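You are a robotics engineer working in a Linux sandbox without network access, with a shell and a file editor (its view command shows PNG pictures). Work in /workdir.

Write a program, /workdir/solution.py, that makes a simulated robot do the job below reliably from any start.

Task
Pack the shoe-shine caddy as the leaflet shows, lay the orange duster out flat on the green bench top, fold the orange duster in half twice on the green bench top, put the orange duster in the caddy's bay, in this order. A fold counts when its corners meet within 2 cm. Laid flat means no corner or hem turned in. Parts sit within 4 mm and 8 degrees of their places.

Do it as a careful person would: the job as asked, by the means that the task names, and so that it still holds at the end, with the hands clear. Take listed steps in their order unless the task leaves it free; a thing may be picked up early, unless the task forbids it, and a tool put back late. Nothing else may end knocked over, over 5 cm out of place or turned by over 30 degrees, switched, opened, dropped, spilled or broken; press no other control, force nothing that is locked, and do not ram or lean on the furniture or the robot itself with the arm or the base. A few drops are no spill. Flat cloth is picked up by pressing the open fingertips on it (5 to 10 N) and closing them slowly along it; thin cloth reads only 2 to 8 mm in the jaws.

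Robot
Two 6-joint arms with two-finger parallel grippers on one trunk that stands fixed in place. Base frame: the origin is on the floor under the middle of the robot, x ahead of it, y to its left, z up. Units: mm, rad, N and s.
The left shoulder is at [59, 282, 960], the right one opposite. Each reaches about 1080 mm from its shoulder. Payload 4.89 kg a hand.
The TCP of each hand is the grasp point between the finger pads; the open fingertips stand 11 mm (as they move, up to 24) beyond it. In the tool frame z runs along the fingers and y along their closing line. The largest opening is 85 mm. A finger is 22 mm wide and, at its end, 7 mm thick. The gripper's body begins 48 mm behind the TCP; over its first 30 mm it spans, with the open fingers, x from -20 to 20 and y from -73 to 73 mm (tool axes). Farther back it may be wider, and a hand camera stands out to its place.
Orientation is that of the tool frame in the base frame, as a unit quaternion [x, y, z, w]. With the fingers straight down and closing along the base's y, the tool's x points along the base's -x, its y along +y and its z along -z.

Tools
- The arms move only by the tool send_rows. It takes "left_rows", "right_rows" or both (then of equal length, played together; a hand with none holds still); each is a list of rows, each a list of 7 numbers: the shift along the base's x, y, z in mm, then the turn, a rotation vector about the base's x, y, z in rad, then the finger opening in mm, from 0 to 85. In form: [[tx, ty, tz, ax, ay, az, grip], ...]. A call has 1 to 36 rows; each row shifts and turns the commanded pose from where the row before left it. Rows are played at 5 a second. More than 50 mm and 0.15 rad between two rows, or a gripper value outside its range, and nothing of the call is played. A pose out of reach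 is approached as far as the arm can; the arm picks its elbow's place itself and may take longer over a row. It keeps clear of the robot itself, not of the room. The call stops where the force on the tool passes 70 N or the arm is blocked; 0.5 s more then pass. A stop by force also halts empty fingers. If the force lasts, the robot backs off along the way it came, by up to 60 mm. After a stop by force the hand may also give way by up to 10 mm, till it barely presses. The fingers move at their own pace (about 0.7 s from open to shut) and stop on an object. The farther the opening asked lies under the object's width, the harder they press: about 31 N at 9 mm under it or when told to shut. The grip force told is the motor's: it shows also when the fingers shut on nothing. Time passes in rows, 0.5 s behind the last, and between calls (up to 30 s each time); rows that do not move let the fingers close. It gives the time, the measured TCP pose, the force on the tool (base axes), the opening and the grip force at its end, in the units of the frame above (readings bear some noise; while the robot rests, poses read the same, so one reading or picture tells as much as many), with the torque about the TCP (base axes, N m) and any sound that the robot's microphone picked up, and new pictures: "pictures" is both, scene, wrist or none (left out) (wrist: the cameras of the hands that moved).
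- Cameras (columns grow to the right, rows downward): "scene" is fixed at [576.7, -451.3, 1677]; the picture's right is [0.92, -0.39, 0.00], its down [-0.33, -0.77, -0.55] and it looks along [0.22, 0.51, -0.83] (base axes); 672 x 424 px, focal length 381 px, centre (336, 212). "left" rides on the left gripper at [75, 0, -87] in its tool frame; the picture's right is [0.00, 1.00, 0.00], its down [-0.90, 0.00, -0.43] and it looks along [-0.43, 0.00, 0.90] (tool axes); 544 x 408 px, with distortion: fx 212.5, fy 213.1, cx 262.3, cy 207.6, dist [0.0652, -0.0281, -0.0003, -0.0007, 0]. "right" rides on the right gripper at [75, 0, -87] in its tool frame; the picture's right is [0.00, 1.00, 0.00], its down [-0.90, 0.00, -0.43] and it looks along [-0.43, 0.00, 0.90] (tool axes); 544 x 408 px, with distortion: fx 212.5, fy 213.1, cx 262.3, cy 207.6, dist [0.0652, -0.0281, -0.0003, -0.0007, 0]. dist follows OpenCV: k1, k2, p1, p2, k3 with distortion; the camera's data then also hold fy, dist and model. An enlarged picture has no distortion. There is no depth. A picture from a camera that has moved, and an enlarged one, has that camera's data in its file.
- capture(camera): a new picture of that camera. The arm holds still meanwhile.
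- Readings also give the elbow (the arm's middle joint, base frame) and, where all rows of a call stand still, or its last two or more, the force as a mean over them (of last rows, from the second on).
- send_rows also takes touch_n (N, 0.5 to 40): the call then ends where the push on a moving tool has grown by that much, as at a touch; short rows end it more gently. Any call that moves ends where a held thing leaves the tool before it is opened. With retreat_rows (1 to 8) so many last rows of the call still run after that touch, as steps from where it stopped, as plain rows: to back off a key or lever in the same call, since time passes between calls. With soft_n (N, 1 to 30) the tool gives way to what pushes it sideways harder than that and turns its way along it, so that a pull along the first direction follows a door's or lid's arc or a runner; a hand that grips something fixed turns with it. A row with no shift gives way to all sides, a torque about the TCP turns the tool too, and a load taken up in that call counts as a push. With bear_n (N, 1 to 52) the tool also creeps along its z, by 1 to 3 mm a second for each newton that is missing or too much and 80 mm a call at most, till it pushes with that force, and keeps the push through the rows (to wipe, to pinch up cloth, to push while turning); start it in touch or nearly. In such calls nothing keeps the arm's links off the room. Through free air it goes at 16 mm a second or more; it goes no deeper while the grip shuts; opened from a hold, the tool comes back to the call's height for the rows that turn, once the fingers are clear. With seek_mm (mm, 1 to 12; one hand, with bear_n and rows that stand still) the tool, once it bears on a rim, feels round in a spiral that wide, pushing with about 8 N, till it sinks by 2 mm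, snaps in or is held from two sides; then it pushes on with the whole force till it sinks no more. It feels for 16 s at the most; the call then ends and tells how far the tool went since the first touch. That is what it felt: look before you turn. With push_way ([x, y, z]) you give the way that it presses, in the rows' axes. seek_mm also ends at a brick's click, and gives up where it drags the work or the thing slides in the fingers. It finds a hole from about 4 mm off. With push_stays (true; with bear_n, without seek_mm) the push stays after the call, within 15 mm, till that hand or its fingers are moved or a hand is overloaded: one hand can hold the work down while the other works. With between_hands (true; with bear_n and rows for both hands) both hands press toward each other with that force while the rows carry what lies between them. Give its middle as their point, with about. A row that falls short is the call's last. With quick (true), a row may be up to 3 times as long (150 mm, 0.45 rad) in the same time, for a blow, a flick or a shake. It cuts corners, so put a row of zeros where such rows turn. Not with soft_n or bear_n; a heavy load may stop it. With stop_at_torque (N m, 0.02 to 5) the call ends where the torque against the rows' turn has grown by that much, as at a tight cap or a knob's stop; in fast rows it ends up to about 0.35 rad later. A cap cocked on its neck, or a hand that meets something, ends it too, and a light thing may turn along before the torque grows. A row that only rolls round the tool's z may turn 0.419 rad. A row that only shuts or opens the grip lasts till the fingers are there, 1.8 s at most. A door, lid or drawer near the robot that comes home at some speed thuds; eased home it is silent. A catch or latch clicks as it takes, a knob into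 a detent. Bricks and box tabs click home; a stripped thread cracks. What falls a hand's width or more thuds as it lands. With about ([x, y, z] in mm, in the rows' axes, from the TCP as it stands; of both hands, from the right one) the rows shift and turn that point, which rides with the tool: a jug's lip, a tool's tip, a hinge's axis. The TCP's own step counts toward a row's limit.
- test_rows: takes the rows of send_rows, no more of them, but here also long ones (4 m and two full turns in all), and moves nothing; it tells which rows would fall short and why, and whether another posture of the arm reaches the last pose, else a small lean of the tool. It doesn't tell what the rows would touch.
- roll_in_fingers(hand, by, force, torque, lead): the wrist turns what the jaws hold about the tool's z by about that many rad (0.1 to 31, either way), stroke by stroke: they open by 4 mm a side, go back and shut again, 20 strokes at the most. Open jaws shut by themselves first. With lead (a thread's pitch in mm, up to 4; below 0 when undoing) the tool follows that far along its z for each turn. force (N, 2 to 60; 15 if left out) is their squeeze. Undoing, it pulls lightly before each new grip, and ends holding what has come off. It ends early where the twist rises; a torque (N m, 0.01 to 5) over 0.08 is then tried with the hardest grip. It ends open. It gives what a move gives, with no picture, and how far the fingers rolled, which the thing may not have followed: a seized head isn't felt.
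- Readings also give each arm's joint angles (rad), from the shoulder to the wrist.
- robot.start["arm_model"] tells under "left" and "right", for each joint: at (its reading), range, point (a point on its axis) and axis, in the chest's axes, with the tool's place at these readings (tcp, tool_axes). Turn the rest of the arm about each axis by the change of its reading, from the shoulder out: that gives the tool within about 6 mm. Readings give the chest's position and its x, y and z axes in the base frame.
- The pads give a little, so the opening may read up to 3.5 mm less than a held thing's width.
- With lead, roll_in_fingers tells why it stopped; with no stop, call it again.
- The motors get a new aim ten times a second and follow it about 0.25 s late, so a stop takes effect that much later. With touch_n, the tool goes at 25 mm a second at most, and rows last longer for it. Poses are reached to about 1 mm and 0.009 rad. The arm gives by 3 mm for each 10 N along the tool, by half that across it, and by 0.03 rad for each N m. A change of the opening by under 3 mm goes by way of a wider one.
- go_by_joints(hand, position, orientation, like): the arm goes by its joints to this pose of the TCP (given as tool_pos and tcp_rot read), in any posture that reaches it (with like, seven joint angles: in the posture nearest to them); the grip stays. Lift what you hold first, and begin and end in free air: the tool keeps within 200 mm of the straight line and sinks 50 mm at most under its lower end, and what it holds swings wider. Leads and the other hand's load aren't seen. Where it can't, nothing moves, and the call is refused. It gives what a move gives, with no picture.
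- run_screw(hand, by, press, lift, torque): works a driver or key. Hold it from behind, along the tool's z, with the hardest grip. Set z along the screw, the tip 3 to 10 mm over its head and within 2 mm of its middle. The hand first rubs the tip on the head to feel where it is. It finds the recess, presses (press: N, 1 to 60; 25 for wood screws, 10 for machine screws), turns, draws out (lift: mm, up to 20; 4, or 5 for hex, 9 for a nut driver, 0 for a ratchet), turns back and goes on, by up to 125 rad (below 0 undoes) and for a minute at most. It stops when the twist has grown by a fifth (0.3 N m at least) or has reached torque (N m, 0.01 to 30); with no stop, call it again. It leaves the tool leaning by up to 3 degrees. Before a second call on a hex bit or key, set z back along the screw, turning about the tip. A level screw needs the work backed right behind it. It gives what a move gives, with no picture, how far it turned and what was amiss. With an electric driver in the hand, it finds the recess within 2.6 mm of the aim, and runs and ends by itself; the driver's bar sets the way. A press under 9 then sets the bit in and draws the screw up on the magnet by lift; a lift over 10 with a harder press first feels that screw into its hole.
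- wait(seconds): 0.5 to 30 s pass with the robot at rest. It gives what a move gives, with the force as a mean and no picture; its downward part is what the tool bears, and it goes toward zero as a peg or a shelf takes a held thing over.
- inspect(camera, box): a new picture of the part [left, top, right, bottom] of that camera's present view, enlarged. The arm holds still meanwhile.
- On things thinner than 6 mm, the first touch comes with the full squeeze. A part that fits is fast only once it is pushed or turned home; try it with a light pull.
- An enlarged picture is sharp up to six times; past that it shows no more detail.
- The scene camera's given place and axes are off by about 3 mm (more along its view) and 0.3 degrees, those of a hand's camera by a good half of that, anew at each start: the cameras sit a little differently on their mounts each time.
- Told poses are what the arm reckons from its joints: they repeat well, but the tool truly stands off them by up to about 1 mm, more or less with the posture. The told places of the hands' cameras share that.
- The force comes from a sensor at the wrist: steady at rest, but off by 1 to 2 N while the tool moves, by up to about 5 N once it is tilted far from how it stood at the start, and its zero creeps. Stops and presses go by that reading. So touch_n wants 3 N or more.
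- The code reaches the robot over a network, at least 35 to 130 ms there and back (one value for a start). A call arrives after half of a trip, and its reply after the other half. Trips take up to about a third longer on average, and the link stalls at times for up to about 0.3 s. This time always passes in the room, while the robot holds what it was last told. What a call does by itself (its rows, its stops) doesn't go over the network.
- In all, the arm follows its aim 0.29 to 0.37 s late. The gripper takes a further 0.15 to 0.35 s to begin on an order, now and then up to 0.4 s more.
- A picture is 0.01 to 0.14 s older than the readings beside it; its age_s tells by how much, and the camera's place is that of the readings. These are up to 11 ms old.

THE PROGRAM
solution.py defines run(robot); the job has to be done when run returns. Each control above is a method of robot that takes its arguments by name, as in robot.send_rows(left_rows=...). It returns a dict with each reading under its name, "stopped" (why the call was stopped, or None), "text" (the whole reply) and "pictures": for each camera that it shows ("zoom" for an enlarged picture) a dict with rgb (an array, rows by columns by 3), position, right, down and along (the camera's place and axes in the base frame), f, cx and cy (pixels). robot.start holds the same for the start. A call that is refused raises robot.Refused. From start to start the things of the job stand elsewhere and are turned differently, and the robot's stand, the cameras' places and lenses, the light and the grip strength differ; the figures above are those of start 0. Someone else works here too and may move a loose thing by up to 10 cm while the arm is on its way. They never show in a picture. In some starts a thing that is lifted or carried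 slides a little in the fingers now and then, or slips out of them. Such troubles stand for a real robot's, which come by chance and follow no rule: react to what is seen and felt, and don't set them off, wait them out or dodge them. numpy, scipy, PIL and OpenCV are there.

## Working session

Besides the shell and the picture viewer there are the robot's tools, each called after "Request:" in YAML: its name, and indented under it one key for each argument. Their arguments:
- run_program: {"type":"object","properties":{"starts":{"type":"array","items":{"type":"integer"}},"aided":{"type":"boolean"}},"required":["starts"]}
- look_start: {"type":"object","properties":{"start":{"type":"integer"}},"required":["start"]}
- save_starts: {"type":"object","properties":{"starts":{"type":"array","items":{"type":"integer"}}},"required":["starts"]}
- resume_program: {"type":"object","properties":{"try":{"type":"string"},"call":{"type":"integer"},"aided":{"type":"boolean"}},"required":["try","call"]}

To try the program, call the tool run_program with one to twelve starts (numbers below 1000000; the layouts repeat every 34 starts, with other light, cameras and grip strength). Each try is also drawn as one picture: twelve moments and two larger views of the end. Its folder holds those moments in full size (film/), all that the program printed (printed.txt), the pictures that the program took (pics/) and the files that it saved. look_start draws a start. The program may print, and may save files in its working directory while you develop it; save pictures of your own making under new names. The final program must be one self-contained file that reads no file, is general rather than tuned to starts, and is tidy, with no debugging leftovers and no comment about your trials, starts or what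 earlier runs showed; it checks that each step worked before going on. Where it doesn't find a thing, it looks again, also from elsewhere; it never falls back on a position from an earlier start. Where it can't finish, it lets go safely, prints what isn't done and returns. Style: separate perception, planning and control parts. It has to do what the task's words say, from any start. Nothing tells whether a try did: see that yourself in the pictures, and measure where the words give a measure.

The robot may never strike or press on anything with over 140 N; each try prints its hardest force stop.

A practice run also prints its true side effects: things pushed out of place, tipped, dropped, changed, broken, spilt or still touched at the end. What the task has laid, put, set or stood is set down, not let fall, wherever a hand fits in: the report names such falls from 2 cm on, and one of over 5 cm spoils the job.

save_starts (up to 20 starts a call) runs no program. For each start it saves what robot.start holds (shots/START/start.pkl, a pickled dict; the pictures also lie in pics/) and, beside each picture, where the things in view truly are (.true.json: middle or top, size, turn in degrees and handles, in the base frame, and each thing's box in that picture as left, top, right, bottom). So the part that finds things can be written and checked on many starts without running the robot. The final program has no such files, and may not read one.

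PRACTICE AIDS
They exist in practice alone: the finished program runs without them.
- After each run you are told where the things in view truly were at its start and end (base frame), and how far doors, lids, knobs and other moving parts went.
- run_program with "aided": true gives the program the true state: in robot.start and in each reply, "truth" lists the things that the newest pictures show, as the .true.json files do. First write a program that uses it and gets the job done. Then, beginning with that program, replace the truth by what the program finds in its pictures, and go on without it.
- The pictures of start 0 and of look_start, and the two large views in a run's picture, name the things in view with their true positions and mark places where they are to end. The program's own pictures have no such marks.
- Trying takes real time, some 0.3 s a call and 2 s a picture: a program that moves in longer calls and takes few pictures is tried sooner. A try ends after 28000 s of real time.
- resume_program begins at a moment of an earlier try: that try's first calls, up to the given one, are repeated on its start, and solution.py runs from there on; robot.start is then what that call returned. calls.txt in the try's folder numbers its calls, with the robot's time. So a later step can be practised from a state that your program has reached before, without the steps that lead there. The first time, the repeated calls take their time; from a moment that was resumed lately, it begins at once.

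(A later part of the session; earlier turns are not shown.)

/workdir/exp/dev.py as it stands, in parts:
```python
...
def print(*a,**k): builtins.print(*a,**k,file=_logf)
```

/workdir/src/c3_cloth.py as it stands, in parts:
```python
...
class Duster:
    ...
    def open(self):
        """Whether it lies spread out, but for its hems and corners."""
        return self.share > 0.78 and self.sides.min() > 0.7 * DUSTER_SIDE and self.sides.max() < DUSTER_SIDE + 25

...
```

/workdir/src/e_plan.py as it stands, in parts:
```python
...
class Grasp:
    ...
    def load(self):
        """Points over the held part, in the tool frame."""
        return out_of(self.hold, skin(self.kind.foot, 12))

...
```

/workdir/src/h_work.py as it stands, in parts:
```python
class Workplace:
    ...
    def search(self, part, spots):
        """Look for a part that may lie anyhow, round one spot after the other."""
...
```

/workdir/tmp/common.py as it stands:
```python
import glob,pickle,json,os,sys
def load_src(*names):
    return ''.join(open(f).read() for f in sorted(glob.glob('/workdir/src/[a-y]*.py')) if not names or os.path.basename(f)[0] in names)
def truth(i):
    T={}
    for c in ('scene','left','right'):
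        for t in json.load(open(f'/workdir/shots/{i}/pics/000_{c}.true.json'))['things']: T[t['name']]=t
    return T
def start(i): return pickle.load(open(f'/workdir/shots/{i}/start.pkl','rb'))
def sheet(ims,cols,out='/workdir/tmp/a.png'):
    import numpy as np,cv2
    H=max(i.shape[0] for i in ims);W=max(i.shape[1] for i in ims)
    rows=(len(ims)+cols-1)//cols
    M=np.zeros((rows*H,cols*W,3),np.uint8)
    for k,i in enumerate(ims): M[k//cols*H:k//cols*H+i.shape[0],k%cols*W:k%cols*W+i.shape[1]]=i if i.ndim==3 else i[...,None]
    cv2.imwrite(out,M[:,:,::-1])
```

Request:
run_program:
  starts: [68,69,70,73,75,76,80,81,83,85,86,87]
  aided: true

```text
start 68: the program ran to its end; ended at 1276 s after 567 calls; force stops 0; side effects: none; picture: runs/090_start68/film.png
truly, at the start (base frame, mm): black wax tin middle [823.0, -332.0, 753.0], turned -115.0 degrees; brown wax tin middle [1027.0, -99.0, 753.0], turned -137.0 degrees; cream wax tin middle [790.0, -181.0, 753.0], turned 71.0 degrees; black dauber middle [660.0, -64.0, 768.0], turned -72.0 degrees; brown dauber middle [950.0, -296.0, 768.0], turned 159.0 degrees; cream dauber middle [759.0, -250.0, 768.0], turned 91.0 degrees; blue cream pot middle [651.0, -170.0, 763.0], turned 173.0 degrees; red cream pot middle [992.0, -215.0, 763.0], turned -117.0 degrees; black buffing brush middle [867.0, -148.0, 758.0], turned -107.0 degrees; brown buffing brush middle [742.0, -83.0, 758.0], turned 31.0 degrees; orange duster middle [845.0, 373.0, 761.0], its own corners [[934.0, 401.0, 745.0], [909.0, 325.0, 742.0], [880.0, 336.0, 767.0], [758.0, 459.0, 742.0]], 26% lying open; green bench top top [980.0, 200.0, 740.0], turned -90.0 degrees; caddy's bay top [752.0, 90.0, 752.0], turned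 -90.0 degrees; shoe-shine caddy middle [845.0, 90.0, 758.0], turned -90.0 degrees
truly, at the end (base frame, mm): black wax tin middle [879.0, 161.0, 765.0], turned -98.0 degrees; brown wax tin middle [880.0, 90.0, 765.0], turned -136.0 degrees; cream wax tin middle [879.0, 18.0, 765.0], turned 70.0 degrees; black dauber middle [947.0, 131.0, 780.0], turned -87.0 degrees; brown dauber middle [946.0, 89.0, 780.0], turned 158.0 degrees; cream dauber middle [947.0, 50.0, 780.0], turned 92.0 degrees; blue cream pot middle [946.0, 175.0, 775.0], turned 166.0 degrees; red cream pot middle [948.0, 5.0, 775.0], turned -117.0 degrees; black buffing brush middle [1002.0, 144.0, 770.0], turned 91.0 degrees; brown buffing brush middle [1003.0, 34.0, 770.0], turned -91.0 degrees; orange duster middle [756.0, 89.0, 759.0], its own corners [[817.0, 145.0, 780.0], [804.0, 143.0, 762.0], [817.0, 151.0, 761.0], [816.0, 147.0, 756.0]], 26% lying open; green bench top top [980.0, 200.0, 740.0], turned -90.0 degrees; caddy's bay top [752.0, 90.0, 752.0], turned -90.0 degrees; shoe-shine caddy middle [845.0, 90.0, 758.0], turned -90.0 degrees

start 69: the program ran to its end; ended at 2933 s after 1704 calls; force stops 0; side effects: none; picture: runs/090_start69/film.png
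truly, at the start (base frame, mm): black wax tin middle [677.0, -275.0, 753.0], turned 169.0 degrees; brown wax tin middle [339.0, -584.0, 753.0], turned 58.0 degrees; cream wax tin middle [659.0, -384.0, 753.0], turned 124.0 degrees; black dauber middle [540.0, -263.0, 768.0], turned -1.0 degrees; brown dauber middle [447.0, -262.0, 768.0], turned -107.0 degrees; cream dauber middle [614.0, -275.0, 768.0], turned 22.0 degrees; blue cream pot middle [555.0, -454.0, 763.0], turned -143.0 degrees; red cream pot middle [333.0, -419.0, 763.0], turned -132.0 degrees; black buffing brush middle [359.0, -297.0, 758.0], turned 46.0 degrees; brown buffing brush middle [423.0, -402.0, 758.0], turned 7.0 degrees; orange duster middle [448.0, 146.0, 758.0], its own corners [[555.0, 169.0, 784.0], [494.0, 78.0, 742.0], [459.0, 98.0, 761.0], [400.0, 259.0, 747.0]], 30% lying open; green bench top top [630.0, 0.0, 740.0], turned -90.0 degrees; caddy's bay top [402.0, -110.0, 752.0], turned -90.0 degrees; shoe-shine caddy middle [495.0, -110.0, 758.0], turned -90.0 degrees; leaflet middle [841.0, -80.0, 873.0], turned -87.0 degrees
truly, at the end (base frame, mm): black wax tin middle [677.0, -275.0, 753.0], turned 169.0 degrees; brown wax tin middle [339.0, -584.0, 753.0], turned 58.0 degrees; cream wax tin middle [659.0, -384.0, 753.0], turned 124.0 degrees; black dauber middle [540.0, -263.0, 768.0], turned -1.0 degrees; brown dauber middle [488.0, -313.0, 752.0], turned -138.0 degrees; cream dauber middle [614.0, -275.0, 768.0], turned 22.0 degrees; blue cream pot middle [555.0, -454.0, 763.0], turned -143.0 degrees; red cream pot middle [333.0, -419.0, 763.0], turned -132.0 degrees; black buffing brush middle [653.0, -56.0, 770.0], turned 89.0 degrees; brown buffing brush middle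 [653.0, -165.0, 770.0], turned 90.0 degrees; orange duster middle [448.0, 146.0, 758.0], its own corners [[555.0, 169.0, 784.0], [494.0, 78.0, 742.0], [459.0, 98.0, 761.0], [400.0, 259.0, 747.0]], 30% lying open; green bench top top [630.0, 0.0, 740.0], turned -90.0 degrees; caddy's bay top [402.0, -110.0, 752.0], turned -90.0 degrees; shoe-shine caddy middle [495.0, -110.0, 758.0], turned -90.0 degrees; leaflet middle [841.0, -80.0, 873.0], turned -87.0 degrees

start 70: the program ran to its end; ended at 798 s after 366 calls; force stops 0; side effects: none; picture: runs/090_start70/film.png
truly, at the start (base frame, mm): black wax tin middle [794.0, -361.0, 753.0], turned -137.0 degrees; brown wax tin middle [656.0, -253.0, 753.0], turned -10.0 degrees; cream wax tin middle [1048.0, -280.0, 753.0], turned -107.0 degrees; black dauber middle [892.0, -260.0, 768.0], turned 122.0 degrees; brown dauber middle [695.0, -321.0, 768.0], turned 143.0 degrees; cream dauber middle [676.0, -435.0, 768.0], turned 160.0 degrees; blue cream pot middle [750.0, -490.0, 763.0], turned -116.0 degrees; red cream pot middle [625.0, -330.0, 763.0], turned 87.0 degrees; black buffing brush middle [774.0, -265.0, 758.0], turned 3.0 degrees; brown buffing brush middle [920.0, -413.0, 758.0], turned 37.0 degrees; orange duster middle [789.0, 240.0, 755.0], its own corners [[868.0, 307.0, 745.0], [864.0, 228.0, 741.0], [800.0, 119.0, 774.0], [672.0, 299.0, 745.0]], 37% lying open; green bench top top [930.0, 100.0, 740.0], turned -90.0 degrees; caddy's bay top [702.0, -10.0, 752.0], turned -90.0 degrees; shoe-shine caddy middle [795.0, -10.0, 758.0], turned -90.0 degrees
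truly, at the end (base frame, mm): black wax tin middle [829.0, 62.0, 765.0], turned -122.0 degrees; brown wax tin middle [829.0, -10.0, 765.0], turned -11.0 degrees; cream wax tin middle [830.0, -82.0, 765.0], turned -107.0 degrees; black dauber middle [897.0, 29.0, 780.0], turned 122.0 degrees; brown dauber middle [897.0, -10.0, 780.0], turned 143.0 degrees; cream dauber middle [897.0, -50.0, 780.0], turned 160.0 degrees; blue cream pot middle [898.0, 76.0, 775.0], turned -116.0 degrees; red cream pot middle [898.0, -97.0, 775.0], turned 87.0 degrees; black buffing brush middle [953.0, 45.0, 770.0], turned -90.0 degrees; brown buffing brush middle [951.0, -64.0, 770.0], turned 90.0 degrees; orange duster middle [711.0, -22.0, 759.0], its own corners [[755.0, -87.0, 768.0], [764.0, -76.0, 773.0], [774.0, -79.0, 773.0], [758.0, -76.0, 772.0]], 26% lying open; green bench top top [930.0, 100.0, 740.0], turned -90.0 degrees; caddy's bay top [702.0, -10.0, 752.0], turned -90.0 degrees; shoe-shine caddy middle [795.0, -10.0, 758.0], turned -90.0 degrees

start 73: the program ran to its end; ended at 1984 s after 847 calls; force stops 0; side effects: none; picture: runs/090_start73/film.png
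truly, at the start (base frame, mm): black wax tin middle [740.0, -289.0, 753.0], turned 111.0 degrees; brown wax tin middle [632.0, -232.0, 753.0], turned 25.0 degrees; cream wax tin middle [612.0, -493.0, 753.0], turned 99.0 degrees; black dauber middle [674.0, -336.0, 768.0], turned 60.0 degrees; brown dauber middle [764.0, -492.0, 768.0], turned -91.0 degrees; cream dauber middle [735.0, -379.0, 768.0], turned -154.0 degrees; blue cream pot middle [852.0, -232.0, 763.0], turned 149.0 degrees; red cream pot middle [542.0, -401.0, 763.0], turned -84.0 degrees; black buffing brush middle [618.0, -370.0, 758.0], turned -85.0 degrees; brown buffing brush middle [945.0, -427.0, 758.0], turned 100.0 degrees; orange duster middle [729.0, 315.0, 752.0], its own corners [[827.0, 405.0, 741.0], [786.0, 268.0, 741.0], [663.0, 199.0, 750.0], [670.0, 431.0, 745.0]], 44% lying open; green bench top top [880.0, 50.0, 740.0], turned -90.0 degrees; caddy's bay top [652.0, -60.0, 752.0], turned -90.0 degrees; shoe-shine caddy middle [745.0, -60.0, 758.0], turned -90.0 degrees
truly, at the end (base frame, mm): black wax tin middle [779.0, 13.0, 765.0], turned 110.0 degrees; brown wax tin middle [779.0, -59.0, 765.0], turned -20.0 degrees; cream wax tin middle [779.0, -131.0, 765.0], turned 114.0 degrees; black dauber middle [847.0, -20.0, 780.0], turned 60.0 degrees; brown dauber middle [847.0, -60.0, 780.0], turned -90.0 degrees; cream dauber middle [847.0, -99.0, 780.0], turned -154.0 degrees; blue cream pot middle [848.0, 27.0, 775.0], turned 148.0 degrees; red cream pot middle [848.0, -145.0, 775.0], turned -85.0 degrees; black buffing brush middle [903.0, -5.0, 770.0], turned -90.0 degrees; brown buffing brush middle [902.0, -114.0, 770.0], turned 90.0 degrees; orange duster middle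 [662.0, -74.0, 758.0], its own corners [[717.0, -137.0, 770.0], [716.0, -129.0, 769.0], [718.0, -113.0, 790.0], [708.0, -131.0, 766.0]], 25% lying open; green bench top top [880.0, 50.0, 740.0], turned -90.0 degrees; caddy's bay top [652.0, -60.0, 752.0], turned -90.0 degrees; shoe-shine caddy middle [745.0, -60.0, 758.0], turned -90.0 degrees

start 75: the program ran to its end; ended at 1605 s after 728 calls; force stops 0; side effects: none; picture: runs/090_start75/film.png
truly, at the start (base frame, mm): black wax tin middle [837.0, -463.0, 753.0], turned -159.0 degrees; brown wax tin middle [562.0, -348.0, 753.0], turned -112.0 degrees; cream wax tin middle [734.0, -258.0, 753.0], turned 116.0 degrees; black dauber middle [832.0, -368.0, 768.0], turned 126.0 degrees; brown dauber middle [544.0, -481.0, 768.0], turned -160.0 degrees; cream dauber middle [617.0, -239.0, 768.0], turned 125.0 degrees; blue cream pot middle [700.0, -456.0, 763.0], turned 93.0 degrees; red cream pot middle [538.0, -425.0, 763.0], turned 82.0 degrees; black buffing brush middle [820.0, -282.0, 758.0], turned -72.0 degrees; brown buffing brush middle [895.0, -339.0, 758.0], turned -90.0 degrees; orange duster middle [666.0, 179.0, 759.0], its own corners [[754.0, 207.0, 745.0], [728.0, 145.0, 742.0], [691.0, 134.0, 754.0], [583.0, 270.0, 750.0]], 30% lying open; green bench top top [830.0, 50.0, 740.0], turned -90.0 degrees; caddy's bay top [602.0, -60.0, 752.0], turned -90.0 degrees; shoe-shine caddy middle [695.0, -60.0, 758.0], turned -90.0 degrees
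truly, at the end (base frame, mm): black wax tin middle [728.0, 10.0, 765.0], turned -160.0 degrees; brown wax tin middle [729.0, -60.0, 765.0], turned -112.0 degrees; cream wax tin middle [729.0, -131.0, 765.0], turned 131.0 degrees; black dauber middle [796.0, -20.0, 780.0], turned 126.0 degrees; brown dauber middle [797.0, -60.0, 780.0], turned -160.0 degrees; cream dauber middle [797.0, -100.0, 780.0], turned 125.0 degrees; blue cream pot middle [798.0, 25.0, 775.0], turned 89.0 degrees; red cream pot middle [798.0, -145.0, 775.0], turned 81.0 degrees; black buffing brush middle [851.0, -4.0, 770.0], turned -90.0 degrees; brown buffing brush middle [852.0, -115.0, 770.0], turned -90.0 degrees; orange duster middle [611.0, -64.0, 757.0], its own corners [[666.0, -124.0, 774.0], [666.0, -123.0, 753.0], [667.0, -118.0, 773.0], [662.0, -126.0, 773.0]], 27% lying open; green bench top top [830.0, 50.0, 740.0], turned -90.0 degrees; caddy's bay top [602.0, -60.0, 752.0], turned -90.0 degrees; shoe-shine caddy middle [695.0, -60.0, 758.0], turned -90.0 degrees

start 76: the program ran to its end; ended at 1794 s after 806 calls; force stops 0; side effects: none; picture: runs/090_start76/film.png
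truly, at the start (base frame, mm): black wax tin middle [776.0, -398.0, 753.0], turned 130.0 degrees; brown wax tin middle [1068.0, -220.0, 753.0], turned 126.0 degrees; cream wax tin middle [631.0, -255.0, 753.0], turned -160.0 degrees; black dauber middle [618.0, -105.0, 768.0], turned -41.0 degrees; brown dauber middle [743.0, -280.0, 768.0], turned 25.0 degrees; cream dauber middle [958.0, -237.0, 768.0], turned 36.0 degrees; blue cream pot middle [773.0, -74.0, 763.0], turned -70.0 degrees; red cream pot middle [877.0, -139.0, 763.0], turned -129.0 degrees; black buffing brush middle [960.0, -100.0, 758.0], turned 104.0 degrees; brown buffing brush middle [811.0, -223.0, 758.0], turned -3.0 degrees; orange duster middle [687.0, 423.0, 758.0], its own corners [[787.0, 430.0, 748.0], [737.0, 367.0, 743.0], [607.0, 328.0, 741.0], [645.0, 536.0, 746.0]], 34% lying open; green bench top top [930.0, 200.0, 740.0], turned -90.0 degrees; caddy's bay top [702.0, 90.0, 752.0], turned -90.0 degrees
truly, at the end (base frame, mm): black wax tin middle [831.0, 163.0, 765.0], turned 145.0 degrees; brown wax tin middle [830.0, 90.0, 765.0], turned 126.0 degrees; cream wax tin middle [830.0, 18.0, 765.0], turned -160.0 degrees; black dauber middle [898.0, 129.0, 780.0], turned -40.0 degrees; brown dauber middle [897.0, 89.0, 780.0], turned 25.0 degrees; cream dauber middle [898.0, 49.0, 780.0], turned 36.0 degrees; blue cream pot middle [899.0, 175.0, 775.0], turned -55.0 degrees; red cream pot middle [899.0, 5.0, 775.0], turned -129.0 degrees; black buffing brush middle [952.0, 145.0, 770.0], turned 90.0 degrees; brown buffing brush middle [953.0, 34.0, 770.0], turned -90.0 degrees; orange duster middle [679.0, -280.0, 750.0], its own corners [[634.0, -415.0, 749.0], [793.0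, -292.0, 741.0], [622.0, -245.0, 741.0], [724.0, -239.0, 748.0]], 41% lying open; green bench top top [930.0, 200.0, 740.0], turned -90.0 degrees; caddy's bay top [703.0, 90.0, 752.0], turned -90.0 degrees; shoe-shine caddy middle [796.0, 90.0, 758.0], turned -90.0 degrees

start 80: the program ran to its end; ended at 1622 s after 784 calls; force stops 0; side effects: none; picture: runs/090_start80/film.png
truly, at the start (base frame, mm): black wax tin middle [332.0, -399.0, 753.0], turned -104.0 degrees; brown wax tin middle [268.0, -126.0, 753.0], turned -80.0 degrees; cream wax tin middle [596.0, -142.0, 753.0], turned -119.0 degrees; black dauber middle [486.0, -151.0, 768.0], turned -153.0 degrees; brown dauber middle [347.0, -203.0, 768.0], turned 145.0 degrees; cream dauber middle [632.0, -306.0, 768.0], turned 1.0 degrees; blue cream pot middle [348.0, -285.0, 763.0], turned -167.0 degrees; red cream pot middle [381.0, -117.0, 763.0], turned 1.0 degrees; black buffing brush middle [473.0, -370.0, 758.0], turned -23.0 degrees; brown buffing brush middle [497.0, -267.0, 758.0], turned -23.0 degrees; orange duster middle [384.0, 338.0, 761.0], its own corners [[453.0, 398.0, 754.0], [471.0, 318.0, 742.0], [432.0, 307.0, 741.0], [272.0, 383.0, 747.0]], 26% lying open; green bench top top [580.0, 150.0, 740.0], turned -90.0 degrees; caddy's bay top [352.0, 40.0, 752.0], turned -90.0 degrees; leaflet middle [773.0, 134.0, 873.0], turned -88.0 degrees; shoe-shine caddy middle [445.0, 40.0, 758.0], turned -90.0 degrees
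truly, at the end (base frame, mm): black wax tin middle [479.0, 112.0, 765.0], turned -104.0 degrees; brown wax tin middle [480.0, 40.0, 765.0], turned -110.0 degrees; cream wax tin middle [479.0, -32.0, 765.0], turned 58.0 degrees; black dauber middle [547.0, 79.0, 780.0], turned -153.0 degrees; brown dauber middle [547.0, 40.0, 780.0], turned 145.0 degrees; cream dauber middle [547.0, 0.0, 780.0], turned 1.0 degrees; blue cream pot middle [548.0, 126.0, 775.0], turned 168.0 degrees; red cream pot middle [547.0, -45.0, 775.0], turned -13.0 degrees; black buffing brush middle [601.0, 95.0, 770.0], turned -89.0 degrees; brown buffing brush middle [602.0, -16.0, 770.0], turned -90.0 degrees; orange duster middle [336.0, 26.0, 759.0], its own corners [[297.0, -45.0, 758.0], [282.0, -43.0, 753.0], [285.0, -40.0, 754.0], [287.0, -37.0, 764.0]], 26% lying open; green bench top top [580.0, 150.0, 740.0], turned -90.0 degrees; caddy's bay top [352.0, 40.0, 752.0], turned -90.0 degrees; shoe-shine caddy middle [445.0, 40.0, 758.0], turned -90.0 degrees

start 81: the program ran to its end; ended at 1598 s after 716 calls; force stops 0; side effects: none; picture: runs/090_start81/film.png
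truly, at the start (base frame, mm): black wax tin middle [998.0, -140.0, 753.0], turned 164.0 degrees; brown wax tin middle [629.0, -208.0, 753.0], turned 65.0 degrees; cream wax tin middle [742.0, -139.0, 753.0], turned -25.0 degrees; black dauber middle [685.0, -322.0, 768.0], turned 161.0 degrees; brown dauber middle [775.0, -295.0, 768.0], turned -158.0 degrees; cream dauber middle [640.0, -319.0, 768.0], turned -84.0 degrees; blue cream pot middle [735.0, -218.0, 763.0], turned -39.0 degrees; red cream pot middle [829.0, -398.0, 763.0], turned -79.0 degrees; black buffing brush middle [816.0, -186.0, 758.0], turned -84.0 degrees; brown buffing brush middle [636.0, -122.0, 758.0], turned 4.0 degrees; orange duster middle [786.0, 364.0, 753.0], its own corners [[884.0, 463.0, 741.0], [845.0, 318.0, 741.0], [694.0, 244.0, 741.0], [721.0, 478.0, 748.0]], 46% lying open; green bench top top [930.0, 150.0, 740.0], turned -90.0 degrees; caddy's bay top [702.0, 40.0, 752.0], turned -90.0 degrees; shoe-shine caddy middle [795.0, 40.0, 758.0], turned -90.0 degrees
truly, at the end (base frame, mm): black wax tin middle [831.0, 112.0, 765.0], turned 164.0 degrees; brown wax tin middle [830.0, 40.0, 765.0], turned 66.0 degrees; cream wax tin middle [830.0, -32.0, 765.0], turned -19.0 degrees; black dauber middle [898.0, 80.0, 780.0], turned -169.0 degrees; brown dauber middle [897.0, 41.0, 780.0], turned -157.0 degrees; cream dauber middle [898.0, 0.0, 780.0], turned -83.0 degrees; blue cream pot middle [898.0, 128.0, 775.0], turned -38.0 degrees; red cream pot middle [900.0, -45.0, 775.0], turned -78.0 degrees; black buffing brush middle [952.0, 95.0, 770.0], turned -90.0 degrees; brown buffing brush middle [954.0, -14.0, 770.0], turned 91.0 degrees; orange duster middle [735.0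, 474.0, 745.0], its own corners [[710.0, 622.0, 741.0], [856.0, 452.0, 741.0], [643.0, 296.0, 741.0], [790.0, 449.0, 741.0]], 47% lying open; green bench top top [930.0, 150.0, 740.0], turned -90.0 degrees; caddy's bay top [703.0, 40.0, 752.0], turned -90.0 degrees; shoe-shine caddy middle [796.0, 40.0, 758.0], turned -90.0 degrees

start 83: the program ran to its end; ended at 15 s after 11 calls; force stops 0; side effects: none; picture: runs/090_start83/film.png
truly, at the start (base frame, mm): black wax tin middle [737.0, -231.0, 753.0], turned -19.0 degrees; brown wax tin middle [638.0, -289.0, 753.0], turned 107.0 degrees; cream wax tin middle [814.0, -285.0, 753.0], turned -89.0 degrees; black dauber middle [644.0, -436.0, 768.0], turned 63.0 degrees; brown dauber middle [648.0, -372.0, 768.0], turned -61.0 degrees; cream dauber middle [984.0, -460.0, 768.0], turned 103.0 degrees; blue cream pot middle [908.0, -226.0, 763.0], turned 168.0 degrees; red cream pot middle [695.0, -553.0, 763.0], turned 102.0 degrees; black buffing brush middle [951.0, -337.0, 758.0], turned -75.0 degrees; brown buffing brush middle [844.0, -461.0, 758.0], turned 89.0 degrees; orange duster middle [743.0, 287.0, 753.0], its own corners [[777.0, 412.0, 741.0], [821.0, 263.0, 742.0], [766.0, 180.0, 781.0], [632.0, 358.0, 743.0]], 42% lying open; green bench top top [930.0, 50.0, 740.0], turned -90.0 degrees; caddy's bay top [702.0, -60.0, 752.0], turned -90.0 degrees; shoe-shine caddy middle [795.0, -60.0, 758.0], turned -90.0 degrees
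truly, at the end (base frame, mm): black wax tin middle [737.0, -231.0, 753.0], turned -19.0 degrees; brown wax tin middle [638.0, -289.0, 753.0], turned 107.0 degrees; cream wax tin middle [814.0, -285.0, 753.0], turned -89.0 degrees; black dauber middle [644.0, -436.0, 768.0], turned 63.0 degrees; brown dauber middle [648.0, -372.0, 768.0], turned -61.0 degrees; cream dauber middle [984.0, -460.0, 768.0], turned 103.0 degrees; blue cream pot middle [908.0, -226.0, 763.0], turned 168.0 degrees; red cream pot middle [695.0, -553.0, 763.0], turned 102.0 degrees; black buffing brush middle [951.0, -337.0, 758.0], turned -75.0 degrees; brown buffing brush middle [844.0, -461.0, 758.0], turned 89.0 degrees; orange duster middle [743.0, 287.0, 753.0], its own corners [[777.0, 412.0, 741.0], [821.0, 263.0, 742.0], [766.0, 180.0, 781.0], [632.0, 358.0, 743.0]], 42% lying open; green bench top top [930.0, 50.0, 740.0], turned -90.0 degrees; caddy's bay top [702.0, -60.0, 752.0], turned -90.0 degrees

start 85: the program ran to its end; ended at 727 s after 351 calls; force stops 0; side effects: none; picture: runs/090_start85/film.png
truly, at the start (base frame, mm): black wax tin middle [788.0, -189.0, 753.0], turned -91.0 degrees; brown wax tin middle [493.0, -172.0, 753.0], turned -100.0 degrees; cream wax tin middle [705.0, -432.0, 753.0], turned -45.0 degrees; black dauber middle [604.0, -352.0, 768.0], turned 59.0 degrees; brown dauber middle [745.0, -245.0, 768.0], turned -77.0 degrees; cream dauber middle [588.0, -114.0, 768.0], turned 63.0 degrees; blue cream pot middle [563.0, -262.0, 763.0], turned -155.0 degrees; red cream pot middle [525.0, -343.0, 763.0], turned 104.0 degrees; black buffing brush middle [691.0, -193.0, 758.0], turned 89.0 degrees; brown buffing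 brush middle [814.0, -319.0, 758.0], turned 42.0 degrees; orange duster middle [651.0, 389.0, 758.0], its own corners [[687.0, 499.0, 741.0], [722.0, 341.0, 742.0], [685.0, 342.0, 741.0], [564.0, 459.0, 741.0]], 27% lying open; green bench top top [780.0, 150.0, 740.0], turned -90.0 degrees; caddy's bay top [552.0, 40.0, 752.0], turned -90.0 degrees; shoe-shine caddy middle [645.0, 40.0, 758.0], turned -90.0 degrees; leaflet middle [988.0, -14.0, 873.0], turned -80.0 degrees
truly, at the end (base frame, mm): black wax tin middle [676.0, 154.0, 765.0], turned -85.0 degrees; brown wax tin middle [685.0, 84.0, 765.0], turned -97.0 degrees; cream wax tin middle [693.0, 12.0, 765.0], turned -69.0 degrees; black dauber middle [748.0, 131.0, 780.0], turned 65.0 degrees; brown dauber middle [752.0, 90.0, 780.0], turned -70.0 degrees; cream dauber middle [757.0, 51.0, 780.0], turned 70.0 degrees; blue cream pot middle [743.0, 176.0, 775.0], turned -148.0 degrees; red cream pot middle [762.0, 6.0, 775.0], turned 113.0 degrees; black buffing brush middle [801.0, 151.0, 770.0], turned 97.0 degrees; brown buffing brush middle [813.0, 43.0, 770.0], turned 96.0 degrees; orange duster middle [556.0, 86.0, 761.0], its own corners [[615.0, 136.0, 769.0], [622.0, 129.0, 766.0], [624.0, 130.0, 765.0], [611.0, 127.0, 753.0]], 24% lying open; green bench top top [780.0, 150.0, 740.0], turned -90.0 degrees; caddy's bay top [558.0, 69.0, 752.0], turned -83.0 degrees; shoe-shine caddy middle [651.0, 79.0, 758.0], turned -83.0 degrees

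start 86: the program ran to its end; ended at 1443 s after 646 calls; force stops 0; side effects: none; picture: runs/090_start86/film.png
truly, at the start (base frame, mm): black wax tin middle [861.0, -219.0, 753.0], turned -129.0 degrees; brown wax tin middle [723.0, -287.0, 753.0], turned -122.0 degrees; cream wax tin middle [983.0, -287.0, 753.0], turned -176.0 degrees; black dauber middle [832.0, -295.0, 768.0], turned 172.0 degrees; brown dauber middle [607.0, -350.0, 768.0], turned -118.0 degrees; cream dauber middle [759.0, -415.0, 768.0], turned -178.0 degrees; blue cream pot middle [629.0, -213.0, 763.0], turned 7.0 degrees; red cream pot middle [985.0, -191.0, 763.0], turned -36.0 degrees; black buffing brush middle [972.0, -379.0, 758.0], turned 155.0 degrees; brown buffing brush middle [638.0, -440.0, 758.0], turned -51.0 degrees; orange duster middle [758.0, 338.0, 756.0], its own corners [[851.0, 367.0, 743.0], [819.0, 302.0, 741.0], [761.0, 226.0, 749.0], [657.0, 422.0, 745.0]], 35% lying open; green bench top top [930.0, 100.0, 740.0], turned -90.0 degrees; caddy's bay top [702.0, -10.0, 752.0], turned -90.0 degrees; shoe-shine caddy middle [795.0, -10.0, 758.0], turned -90.0 degrees
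truly, at the end (base frame, mm): black wax tin middle [830.0, 62.0, 765.0], turned -129.0 degrees; brown wax tin middle [830.0, -9.0, 765.0], turned -123.0 degrees; cream wax tin middle [830.0, -82.0, 765.0], turned -71.0 degrees; black dauber middle [898.0, 30.0, 780.0], turned 172.0 degrees; brown dauber middle [897.0, -10.0, 780.0], turned -118.0 degrees; cream dauber middle [897.0, -51.0, 780.0], turned -179.0 degrees; blue cream pot middle [898.0, 75.0, 775.0], turned 10.0 degrees; red cream pot middle [898.0, -95.0, 775.0], turned -37.0 degrees; black buffing brush middle [952.0, 44.0, 770.0], turned -90.0 degrees; brown buffing brush middle [953.0, -65.0, 770.0], turned -90.0 degrees; orange duster middle [744.0, 456.0, 760.0], its own corners [[793.0, 481.0, 754.0], [812.0, 389.0, 744.0], [830.0, 424.0, 762.0], [697.0, 434.0, 767.0]], 23% lying open; green bench top top [930.0, 100.0, 740.0], turned -90.0 degrees; caddy's bay top [702.0, -10.0, 752.0], turned -90.0 degrees

start 87: the program ran to its end; ended at 761 s after 369 calls; force stops 0; side effects: none; picture: runs/090_start87/film.png
truly, at the start (base frame, mm): black wax tin middle [596.0, -382.0, 753.0], turned -39.0 degrees; brown wax tin middle [622.0, -264.0, 753.0], turned -119.0 degrees; cream wax tin middle [753.0, -480.0, 753.0], turned 9.0 degrees; black dauber middle [523.0, -437.0, 768.0], turned 134.0 degrees; brown dauber middle [816.0, -299.0, 768.0], turned -163.0 degrees; cream dauber middle [939.0, -246.0, 768.0], turned -83.0 degrees; blue cream pot middle [756.0, -205.0, 763.0], turned -60.0 degrees; red cream pot middle [524.0, -300.0, 763.0], turned 123.0 degrees; black buffing brush middle [856.0, -191.0, 758.0], turned -51.0 degrees; brown buffing brush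 middle [728.0, -289.0, 758.0], turned -35.0 degrees; orange duster middle [702.0, 319.0, 757.0], its own corners [[794.0, 359.0, 770.0], [771.0, 285.0, 742.0], [717.0, 280.0, 750.0], [596.0, 398.0, 746.0]], 31% lying open; green bench top top [830.0, 100.0, 740.0], turned -90.0 degrees; caddy's bay top [602.0, -10.0, 752.0], turned -90.0 degrees; shoe-shine caddy middle [695.0, -10.0, 758.0], turned -90.0 degrees
truly, at the end (base frame, mm): black wax tin middle [730.0, 62.0, 765.0], turned -39.0 degrees; brown wax tin middle [730.0, -10.0, 765.0], turned -119.0 degrees; cream wax tin middle [729.0, -82.0, 765.0], turned 16.0 degrees; black dauber middle [797.0, 30.0, 780.0], turned 134.0 degrees; brown dauber middle [797.0, -10.0, 780.0], turned -163.0 degrees; cream dauber middle [797.0, -50.0, 780.0], turned -83.0 degrees; blue cream pot middle [798.0, 77.0, 775.0], turned -60.0 degrees; red cream pot middle [798.0, -96.0, 775.0], turned 124.0 degrees; black buffing brush middle [852.0, 45.0, 770.0], turned -90.0 degrees; brown buffing brush middle [852.0, -65.0, 770.0], turned -90.0 degrees; orange duster middle [617.0, -9.0, 760.0], its own corners [[667.0, -67.0, 784.0], [665.0, -65.0, 774.0], [646.0, -83.0, 765.0], [666.0, -81.0, 769.0]], 26% lying open; green bench top top [830.0, 100.0, 740.0], turned -90.0 degrees; caddy's bay top [602.0, -10.0, 752.0], turned -90.0 degrees; shoe-shine caddy middle [695.0, -10.0, 758.0], turned -90.0 degrees
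```

```bash
cd /workdir/runs; for s in 68 69 70 73 75 76 80 81 83 85 86 87; do echo "== $s: $(grep -E 'PACKED|DONE|GAVE|Trace|Error|^real' 090_start$s/dev.txt | tr '\n' ' ') | first seen: $(grep -m1 ' seen ' 090_start$s/dev.txt | cut -c1-22)"; grep -E 'looking again' 090_start$s/dev.txt | sort | uniq -c; done; cat 090_start83/dev.txt
```

```text
== 68: PACKED DONE real 1687.8868083953857  | first seen: [238 495 r447] seen  0
      1 blue cream pot: it slipped out of the fingers; looking again
      1 duster: the second fold is out of reach; looking again
== 69: GAVE UP KeyError('budget') real 2712.1275713443756  | first seen: 
      2 black buffing brush: it slipped out of the fingers; looking again
      1 black buffing brush: the jaws did not close on it; looking again
      6 brown buffing brush: not to be seen; looking again
== 70: PACKED DONE real 989.476544380188  | first seen: [198 397 r375] seen  0
      1 duster: it is not in the jaws; looking again
== 73: PACKED DONE real 2594.8136966228485  | first seen: [201 406 r369] seen  0
      1 duster: it does not lie folded in the bay; looking again
      3 duster: it is not in the jaws; looking again
== 75: PACKED DONE real 1934.398311138153  | first seen: [243 453 r422] seen  0
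      1 black buffing brush: it slipped out of the fingers; looking again
      1 blue cream pot: the jaws did not close on it; looking again
      1 duster: it is not folded neatly; looking again
      3 duster: it is not in the jaws; looking again
== 76: PACKED GAVE UP Trouble('the duster does not lie flat') real 2466.4483003616333  | first seen: [212 446 r425] seen  0
      1 duster: it is not in the jaws; looking again
== 80: PACKED DONE real 2213.115792274475  | first seen: [259 461 r433] seen  0
      1 cream wax tin: it slipped out of the fingers; looking again
      1 duster: it is not folded neatly; looking again
      2 duster: it is not in the jaws; looking again
== 81: PACKED GAVE UP Trouble('the duster does not lie flat') real 2295.814487695694  | first seen: [263 538 r493] seen  0
      1 black buffing brush: the jaws did not close on it; looking again
      1 brown buffing brush: it slipped out of the fingers; looking again
      1 cream wax tin: it slipped out of the fingers; looking again
      1 duster: it is not folded neatly; looking again
== 83: GAVE UP Trouble('the caddy is not to be seen') real 14.298069477081299  | first seen: 
== 85: PACKED DONE real 837.6319944858551  | first seen: [231 432 r408] seen  0
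      1 red cream pot: the caddy is not where it was; looking again
== 86: PACKED GAVE UP Trouble('the duster does not lie flat') real 2089.9477071762085  | first seen: [213 434 r411] seen  0
      1 brown buffing brush: it slipped out of the fingers; looking again
      1 duster: it does not lie folded in the bay; looking again
== 87: PACKED DONE real 862.7248640060425  | first seen: [218 414 r359] seen  0
      1 cream wax tin: it slipped out of the fingers; looking again
GAVE UP Trouble('the caddy is not to be seen')
real 14.298069477081299
```

```bash
cd /workdir/runs; ls 090_start83/pics; cut -c1-210 090_start69/dev.txt | head -70; cat ../tmp/pp.py
```

```text
000_left.json
000_left.png
000_right.json
000_right.png
000_scene.json
000_scene.png
004_right.json
004_right.png
006_right.json
006_right.png
008_right.json
008_right.png
011_right.json
011_right.png
013_right.json
013_right.png
bench [630.   0.] err [-3. -1.] caddy err [1.  1.7] leaflet 2
[23 42 r34] survey black buffing brush ['black buffing brush', 'brown buffing brush', 'blue cream pot', 'red cream pot', 'black dauber', 'brown dauber', 'cream dauber', 'black wax tin', 'brown wax tin', 'cream 
[33 54 r83] surveyed black buffing brush [('blaush', 7.6)]
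[33 54 r90] trip black buffing brush right pitch 0.00 grip 14 seats True put tilt 0.0 cost 0
[35 72 r98] pick black buffing brush yaw 0.77 open 52.0 found 0.65 moved [-1.7  1.9] err [ 4.1 -3.  -0.5] -4.9
[38 78 r100] gripped black buffing brush 30.0 29.0 [0.2, 0.2, 0.0]
      call 39 send_rows stopped in row 12 (right hand): the held thing left the tool; the commanded
[39 80 r102] trouble black buffing brush it slipped out of the fingers
black buffing brush: it slipped out of the fingers; looking again
[46 88 r108] wide black buffing brush 3 spot err [-5.3 43.4] true z 755.0 tilt 90
[52 95 r118] stray black buffing brush 3 spot err [38.7  7.4] | err [1.5 1.7 0. ] tilt 90 merit 0.83 found 0.85
[52 95 r128] trip black buffing brush left pitch -0.62 grip 9 seats False put tilt 1.6 cost 16
[55 117 r138] pick black buffing brush yaw -2.88 open 57.0 found 0.96 moved [-0.5 -1. ] err [1.  0.7 0. ] 0.1
[59 124 r142] gripped black buffing brush 36.0 29.3 [-1.6, 2.6, -0.9]
[62 135 r150] held black buffing brush found 0.88 tip 0.00 foot shift [2.  0.3 0.5] tilt 0.8 true (array([0.1, 0.6, 0.5]), 90)
[68 147 r157] survey black buffing brush ['brown dauber']
[91 175 r180] surveyed black buffing brush [('blaush', 17.9), ('brober', None)]
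[91 175 r207] trip black buffing brush right pitch 0.80 grip 14 seats False put tilt 0.0 cost 5
[94 203 r219] pick black buffing brush yaw 1.57 open 52.0 found 0.88 moved [-1.4  0.9] err [0.9 0.7 0.5] 47.9
[97 209 r222] gripped black buffing brush 30.0 29.2 [1.2, 1.1, 0.1]
[99 215 r228] held black buffing brush found 0.71 tip 0.00 foot shift [ 1.   0.7 -3. ] tilt 1.5 true (array([ 2.2, -0.2, -4.1]), 3)
[104 226 r239] trip black buffing brush right pitch 0.00 grip 14 seats True put tilt 0.0 cost 1
[106 232 r242] pick black buffing brush yaw 0.00 open 52.0 found 0.89 moved [-2.8  0.5] err [-2.5  1.3 -0.5] -0.0
[109 238 r245] gripped black buffing brush 30.0 29.2 [0.0, 0.7, 0.4]
      call 110 send_rows stopped in row 8 (right hand): the held thing left the tool; the commanded 
[110 240 r246] trouble black buffing brush it slipped out of the fingers
black buffing brush: it slipped out of the fingers; looking again
[117 247 r252] wide black buffing brush 3 spot err [4.3 4.9] true z 758.0 tilt 0
[123 254 r263] stray black buffing brush 3 spot err [36.3  0.9] | err [ 0.2  0.9 -0.5] tilt 0 merit 0.70 found 0.79
[123 254 r267] trip black buffing brush right pitch 0.00 grip 14 seats True put tilt 0.0 cost 1
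[125 264 r272] pick black buffing brush yaw 0.07 open 52.0 found 0.93 moved [-2.8 -0.1] err [-2.5  0.8 -0.5] -0.2
[130 272 r276] gripped black buffing brush 0.0 21.8 [-0.3, 0.6, 0.0]
black buffing brush: the jaws did not close on it; looking again
[138 282 r284] wide black buffing brush 3 spot err [-25.5  56.8] true z 758.0 tilt 0
[144 289 r299] stray black buffing brush 3 spot err [34.5  0.8] | err [ 0.9  1.5 -0.5] tilt 0 merit 0.84 found 0.75
[144 289 r307] trip black buffing brush right pitch -0.25 grip 14 seats True put tilt 0.0 cost 5
[146 301 r312] pick black buffing brush yaw 0.04 open 52.0 found 0.96 moved [-0.5  0.3] err [ 0.4  1.8 -0.5] 0.5
[151 310 r316] gripped black buffing brush 30.0 28.5 [0.1, -0.4, 0.7]
[153 315 r322] caddy black buffing brush found 0.93 moved [ 0.  -0.3] err [1.1 1.4] yaw -0.01
[154 315 r323] held black buffing brush found 0.90 tip 0.00 foot shift [ 0.7 -1.9  1.5] tilt 0.3 true (array([ 0. , -0.1, -0.4]), 0)
[156 320 r327] down black buffing brush [-0.1 -0.4 13.2] [0.1, -0.1, 0.7] [-0.04, 0.06, 0.03] stopped in row 4 (right hand):
      call 157 send_rows the right tool went since the first touch: [1.5, -3.3, -10.8]|stopped in ro
[157 327 r334] seek black buffing brush [ 1.3 -3.7  2.1] [0.5, 1.0, 0.5] [-0.13, 0.04, 0.04] 
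[160 330 r336] left black buffing brush packed True found 0.69 [ 0.4 -0.7] true in caddy [ 1. -1.] foot 752.0 tilt 0
[162 334 r346] trip brown buffing brush right pitch 0.00 grip 14 seats True put tilt 0.0 cost 1
[164 342 r350] pick brown buffing brush yaw 0.12 open 52.0 found 0.82 moved [-1.6  0.1] err [-1.4  1.4 -0.5] -0.1
[169 350 r355] gripped brown buffing brush 30.0 28.5 [0.2, 0.4, 0.1]
[171 356 r360] caddy brown buffing brush found 0.84 moved [0.3 0.3] err [1.4 1.7] yaw 0.05
[172 356 r361] held brown buffing brush found 0.94 tip 0.00 foot shift [0.6 3.6 0.2] tilt 1.1 true (array([0.1, 1.2, 0.5]), 0)
[176 364 r367] down brown buffing brush [ 0.4 -0.2 -0.2] [-0.8, 0.9, 4.0] [-0.22, 0.05, 0.02] 
[179 368 r369] left brown buffing brush packed False found 0.46 [ 0.2 -1.1] true in caddy [1. 0.] foot 752.0 tilt 0
[185 376 r375] wide brown buffing brush 3 spot err [0.4 1.8] true z 770.0 tilt 0
[191 383 r389] stray brown buffing brush 3 spot err [ 0.4 61.8] | err [ 5.6 40.   1.3] tilt 30 merit 0.07 found 0.64
[197 396 r401] stray brown buffing brush 3 spot err [-63.6 -26.2] | err [ 118.5   23.7 -146. ] tilt 130 merit 0.05 found 0.59
[203 405 r412] stray brown buffing brush 3 spot err [-171.6 -134.2] | err [-164.6 -143.1  -53. ] tilt 99 merit -0.11 found 0.47
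[203 405 r412] survey brown buffing brush ['brown buffing brush', 'brown dauber']
[226 440 r445] surveyed brown buffing brush [('broush', None), ('brober', None)]
[233 455 r454] wide brown buffing brush 3 spot err [-266.4 -203.4] true z 770.0 tilt 0
[239 462 r465] stray brown buffing brush 3 spot err [-174.4 -135.4] | err [-161.  -142.3  -50.2] tilt 101 merit -0.08 found 0.44
[245 473 r477] stray brown buffing brush 3 spot err [-170.4  -35.4] | err [-146.2   10.7  -92.7] tilt 93 merit -0.05 found 0.28
[251 484 r489] stray brown buffing brush 3 spot err [-326.4    8.6] | err [-324.2  -10.2   -3. ] tilt 90 merit -0.12 found 0.55
[257 496 r496] wide brown buffing brush 3 spot err [-266.2 -373.4] true z 770.0 tilt 0
[263 503 r507] stray brown buffing brush 3 spot err [-326.2 -261.4] | err [-314.3 -252.6  -31.8] tilt 92 merit -0.09 found 0.47
[269 514 r513] wide brown buffing brush 3 spot err [ -86.2 -373.2] true z 770.0 tilt 0
[275 522 r522] stray brown buffing brush 3 spot err [-298.2 -273.2] | err [-337.5  -91.   -12.5] tilt 0 merit 0.00 found 0.00
[281 531 r528] wide brown buffing brush 3 spot err [  63.7 -313.1] true z 770.0 tilt 0
[287 539 r539] stray brown buffing brush 3 spot err [ -36.3 -109.1] | err [ 229.7  -79.9 -291.2] tilt 91 merit 0.00 found 0.41
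[293 548 r548] stray brown buffing brush 3 spot err [-152.3 -165.1] | err [-164.2 -139.2  -52.1] tilt 93 merit -0.08 found 0.45
[299 558 r560] stray brown buffing brush 3 spot err [  31.7 -121.1] | err [  24.7 -108.   -36.8] tilt 97 merit -0.04 found 0.52
[305 569 r566] wide brown buffing brush 3 spot err [ -66.4 -183.2] true z 770.0 tilt 0
# pp.py run_start name from to R : crops round a thing
from common import *
import cv2
exec(load_src('a','b'))
ims=[]
for spec in sys.argv[1:]:
    r,name,a,b,R=spec.split(':'); L=pickle.load(open(f'/workdir/runs/{r}/log.pkl','rb'))
    for n,c,p,t in L:
        T=[x for x in t or [] if name in x['name']]
        if not T or not int(a)<=n<=int(b): continue
        v=View(p); m=np.array(T[0]['centre']); px=v.project(m[None])[0]; Q=float(R)*v.focal[0]/np.linalg.norm(m-v.origin)
        if not v.sees(m[None],3)[0]: continue
        M=np.float32([[150/Q,0,150-px[0]*150/Q],[0,150/Q,150-px[1]*150/Q]]); im=cv2.warpAffine(p['rgb'],M,(300,300),flags=cv2.INTER_CUBIC)
        cv2.putText(im,f'{r[-2:]}/{n}',(2,14),0,.5,(255,255,0)); ims.append(im)
sheet(ims[:int(os.environ.get('N',15))],int(os.environ.get('C',5)))
```

```bash
cd /workdir/tmp; python3 - <<'EOF'
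from common import *
import cv2,numpy as np
ims=[cv2.imread(f'/workdir/runs/090_start83/pics/{n}_right.png')[:,:,::-1] for n in ('004','006','008')]
L=pickle.load(open('/workdir/runs/090_start69/log.pkl','rb'))
ims+=[cv2.resize(p['rgb'],(544,408)) for n,c,p,t in L if n in(33,179,183)]
sheet(ims,3)
EOF
grep -h " left \| pick " ../runs/090_start*/dev.txt | grep -o "\(left\|pick\) [a-z]* [a-z]*\|found [0-9.]*" | paste - - | awk '{print $1,$2,$3,$5}' | sort -k4 -n | head -24
```

```text
found 0.58 pick buffing
found 0.59 left 
found 0.61 pick buffing
found 0.65 left tool
found 0.65 pick wax
found 0.65 pick wax
found 0.66 left wax
found 0.68 pick wax
found 0.69 pick cream
found 0.69 pick wax
found 0.70 left buffing
found 0.70 left wax
found 0.70 pick cream
found 0.70 pick dauber
found 0.70 pick wax
found 0.71 pick buffing
found 0.72 pick dauber
found 0.74 pick dauber
found 0.74 pick dauber
found 0.74 pick dauber
found 0.75 left wax
found 0.75 pick dauber
found 0.75 pick wax
found 0.75 pick wax
```

View /workdir/tmp/a.png

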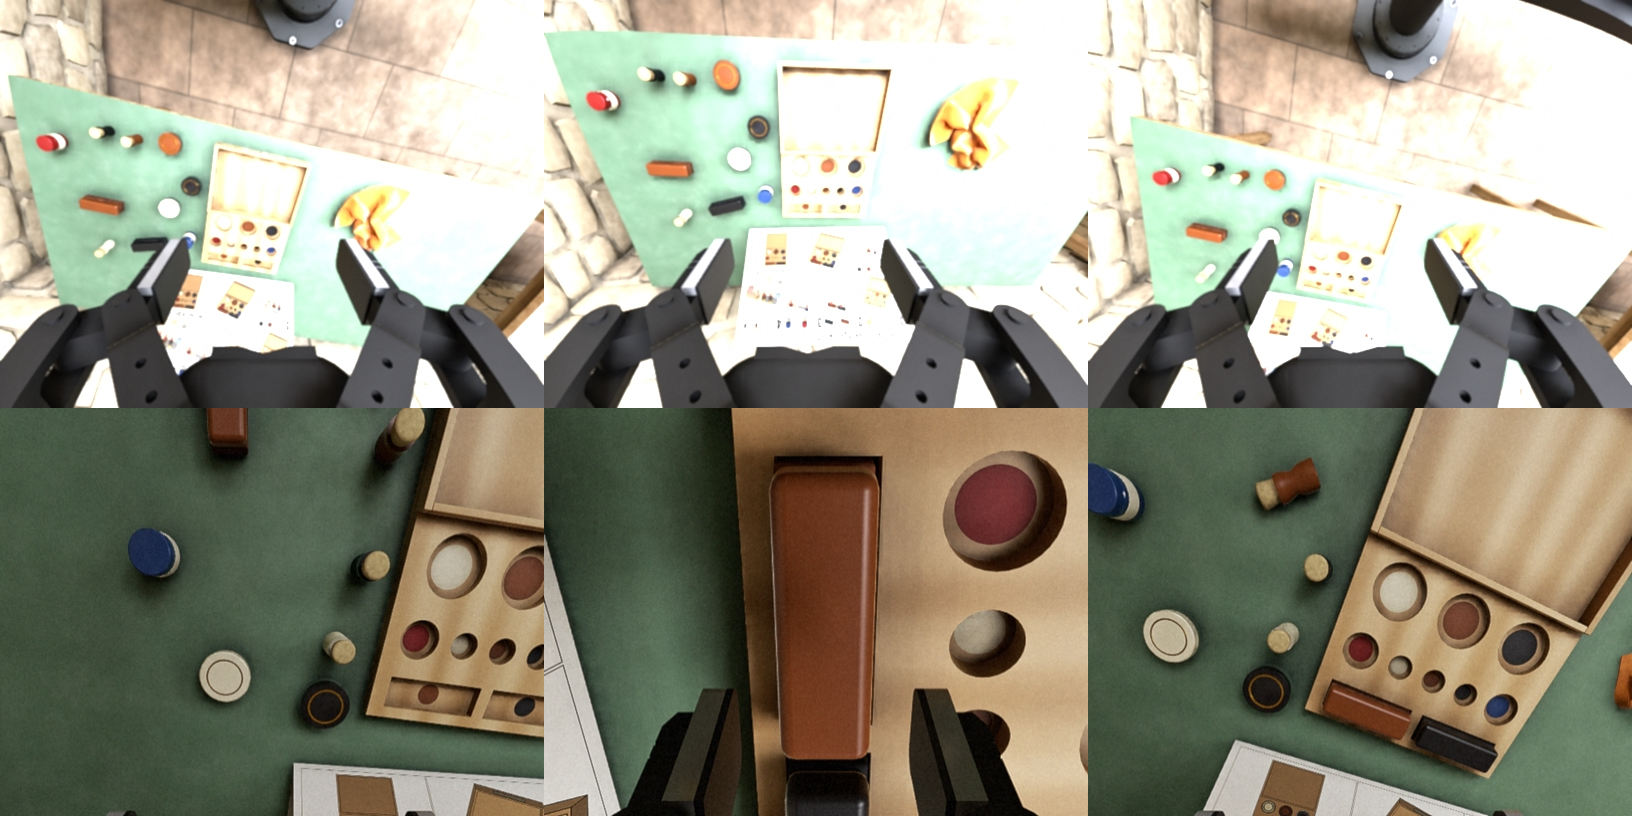

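```bash
cd /workdir/runs; grep -H "\] left \|\] pick " 090_start*/dev.txt | python3 -c "
import sys,re
L=[(float(re.search(r'found ([0-9.]+)',l).group(1)),l.strip()) for l in sys.stdin]
for f,l in sorted(L)[:22]: print(l[4:170])"
```

```text
start69/dev.txt:[179 368 r369] left brown buffing brush packed False found 0.46 [ 0.2 -1.1] true in caddy [1. 0.] foot 752.0 tilt 0
start75/dev.txt:[224 418 r395] left black wax tin packed True found 0.55 [-0.2 -1.5] true in caddy [-2. -2.] foot 752.0 tilt 0
start70/dev.txt:[48 102 r124] left black buffing brush packed True found 0.58 [-0.9  0.9] true in caddy [1. 0.] foot 752.0 tilt 0
start76/dev.txt:[69 157 r177] left black buffing brush packed True found 0.59 [-0.6  2.2] true in caddy [-1.  0.] foot 752.0 tilt 0
start68/dev.txt:[235 488 r443] left cream wax tin packed True found 0.61 [2.2 1.1] true in caddy [-1.  0.] foot 752.0 tilt 0
start87/dev.txt:[164 314 r283] pick black wax tin yaw 0.52 open 74.0 found 0.61 moved [0.5 0.3] err [-0.5  0.8 -0.2]
start73/dev.txt:[181 365 r336] left black wax tin packed True found 0.63 [0.9 1.3] true in caddy [-1.  1.] foot 752.0 tilt 0
start75/dev.txt:[211 394 r375] pick black wax tin yaw 0.52 open 74.0 found 0.63 moved [ 0.5 -0. ] err [ 1.4 -0.5 -0.2]
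start87/dev.txt:[47 89 r92] left black buffing brush packed True found 0.63 [-0.  2.] true in caddy [0. 0.] foot 752.0 tilt 0
start68/dev.txt:[184 387 r348] left cream dauber packed True found 0.65 [-0.9 -1. ] true in caddy [0. 0.] foot 752.0 tilt 0
start69/dev.txt:[35 72 r98] pick black buffing brush yaw 0.77 open 52.0 found 0.65 moved [-1.7  1.9] err [ 4.1 -3.  -0.5] -4.9
start70/dev.txt:[177 356 r343] left black wax tin packed True found 0.65 [-2.4  1. ] true in caddy [-1.  0.] foot 752.0 tilt 0
start85/dev.txt:[210 392 r377] left black wax tin packed True found 0.65 [1.4 0.4] true in caddy [-1.  -0.6] foot 752.0 tilt 0
start85/dev.txt:[64 116 r132] left brown buffing brush packed True found 0.65 [ 0.8 -0.3] true in caddy [1. 1.] foot 752.0 tilt 0
start80/dev.txt:[202 358 r343] pick black wax tin yaw 0.52 open 74.0 found 0.66 moved [0.6 0.3] err [-0.7  1.  -0.2]
start87/dev.txt:[160 300 r268] left brown wax tin packed True found 0.67 [-2.2 -0.5] true in caddy [0. 0.] foot 752.0 tilt 0
start81/dev.txt:[190 397 r370] left cream dauber packed True found 0.68 [-0.9 -1.2] true in caddy [0. 0.] foot 752.0 tilt 0
start69/dev.txt:[160 330 r336] left black buffing brush packed True found 0.69 [ 0.4 -0.7] true in caddy [ 1. -1.] foot 752.0 tilt 0
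start76/dev.txt:[159 330 r319] left cream dauber packed True found 0.69 [-0.5 -1.1] true in caddy [ 0. -1.] foot 752.0 tilt 0
start81/dev.txt:[112 246 r243] left brown buffing brush packed True found 0.69 [ 0.8 -0.3] true in caddy [1. 1.] foot 752.0 tilt 0
start87/dev.txt:[144 268 r234] left cream dauber packed True found 0.69 [-0.6 -1.1] true in caddy [0. 0.] foot 752.0 tilt 0
start81/dev.txt:[158 334 r314] left brown dauber packed True found 0.70 [-2.5 -0.5] true in caddy [-1.  1.] foot 752.0 tilt 0
```

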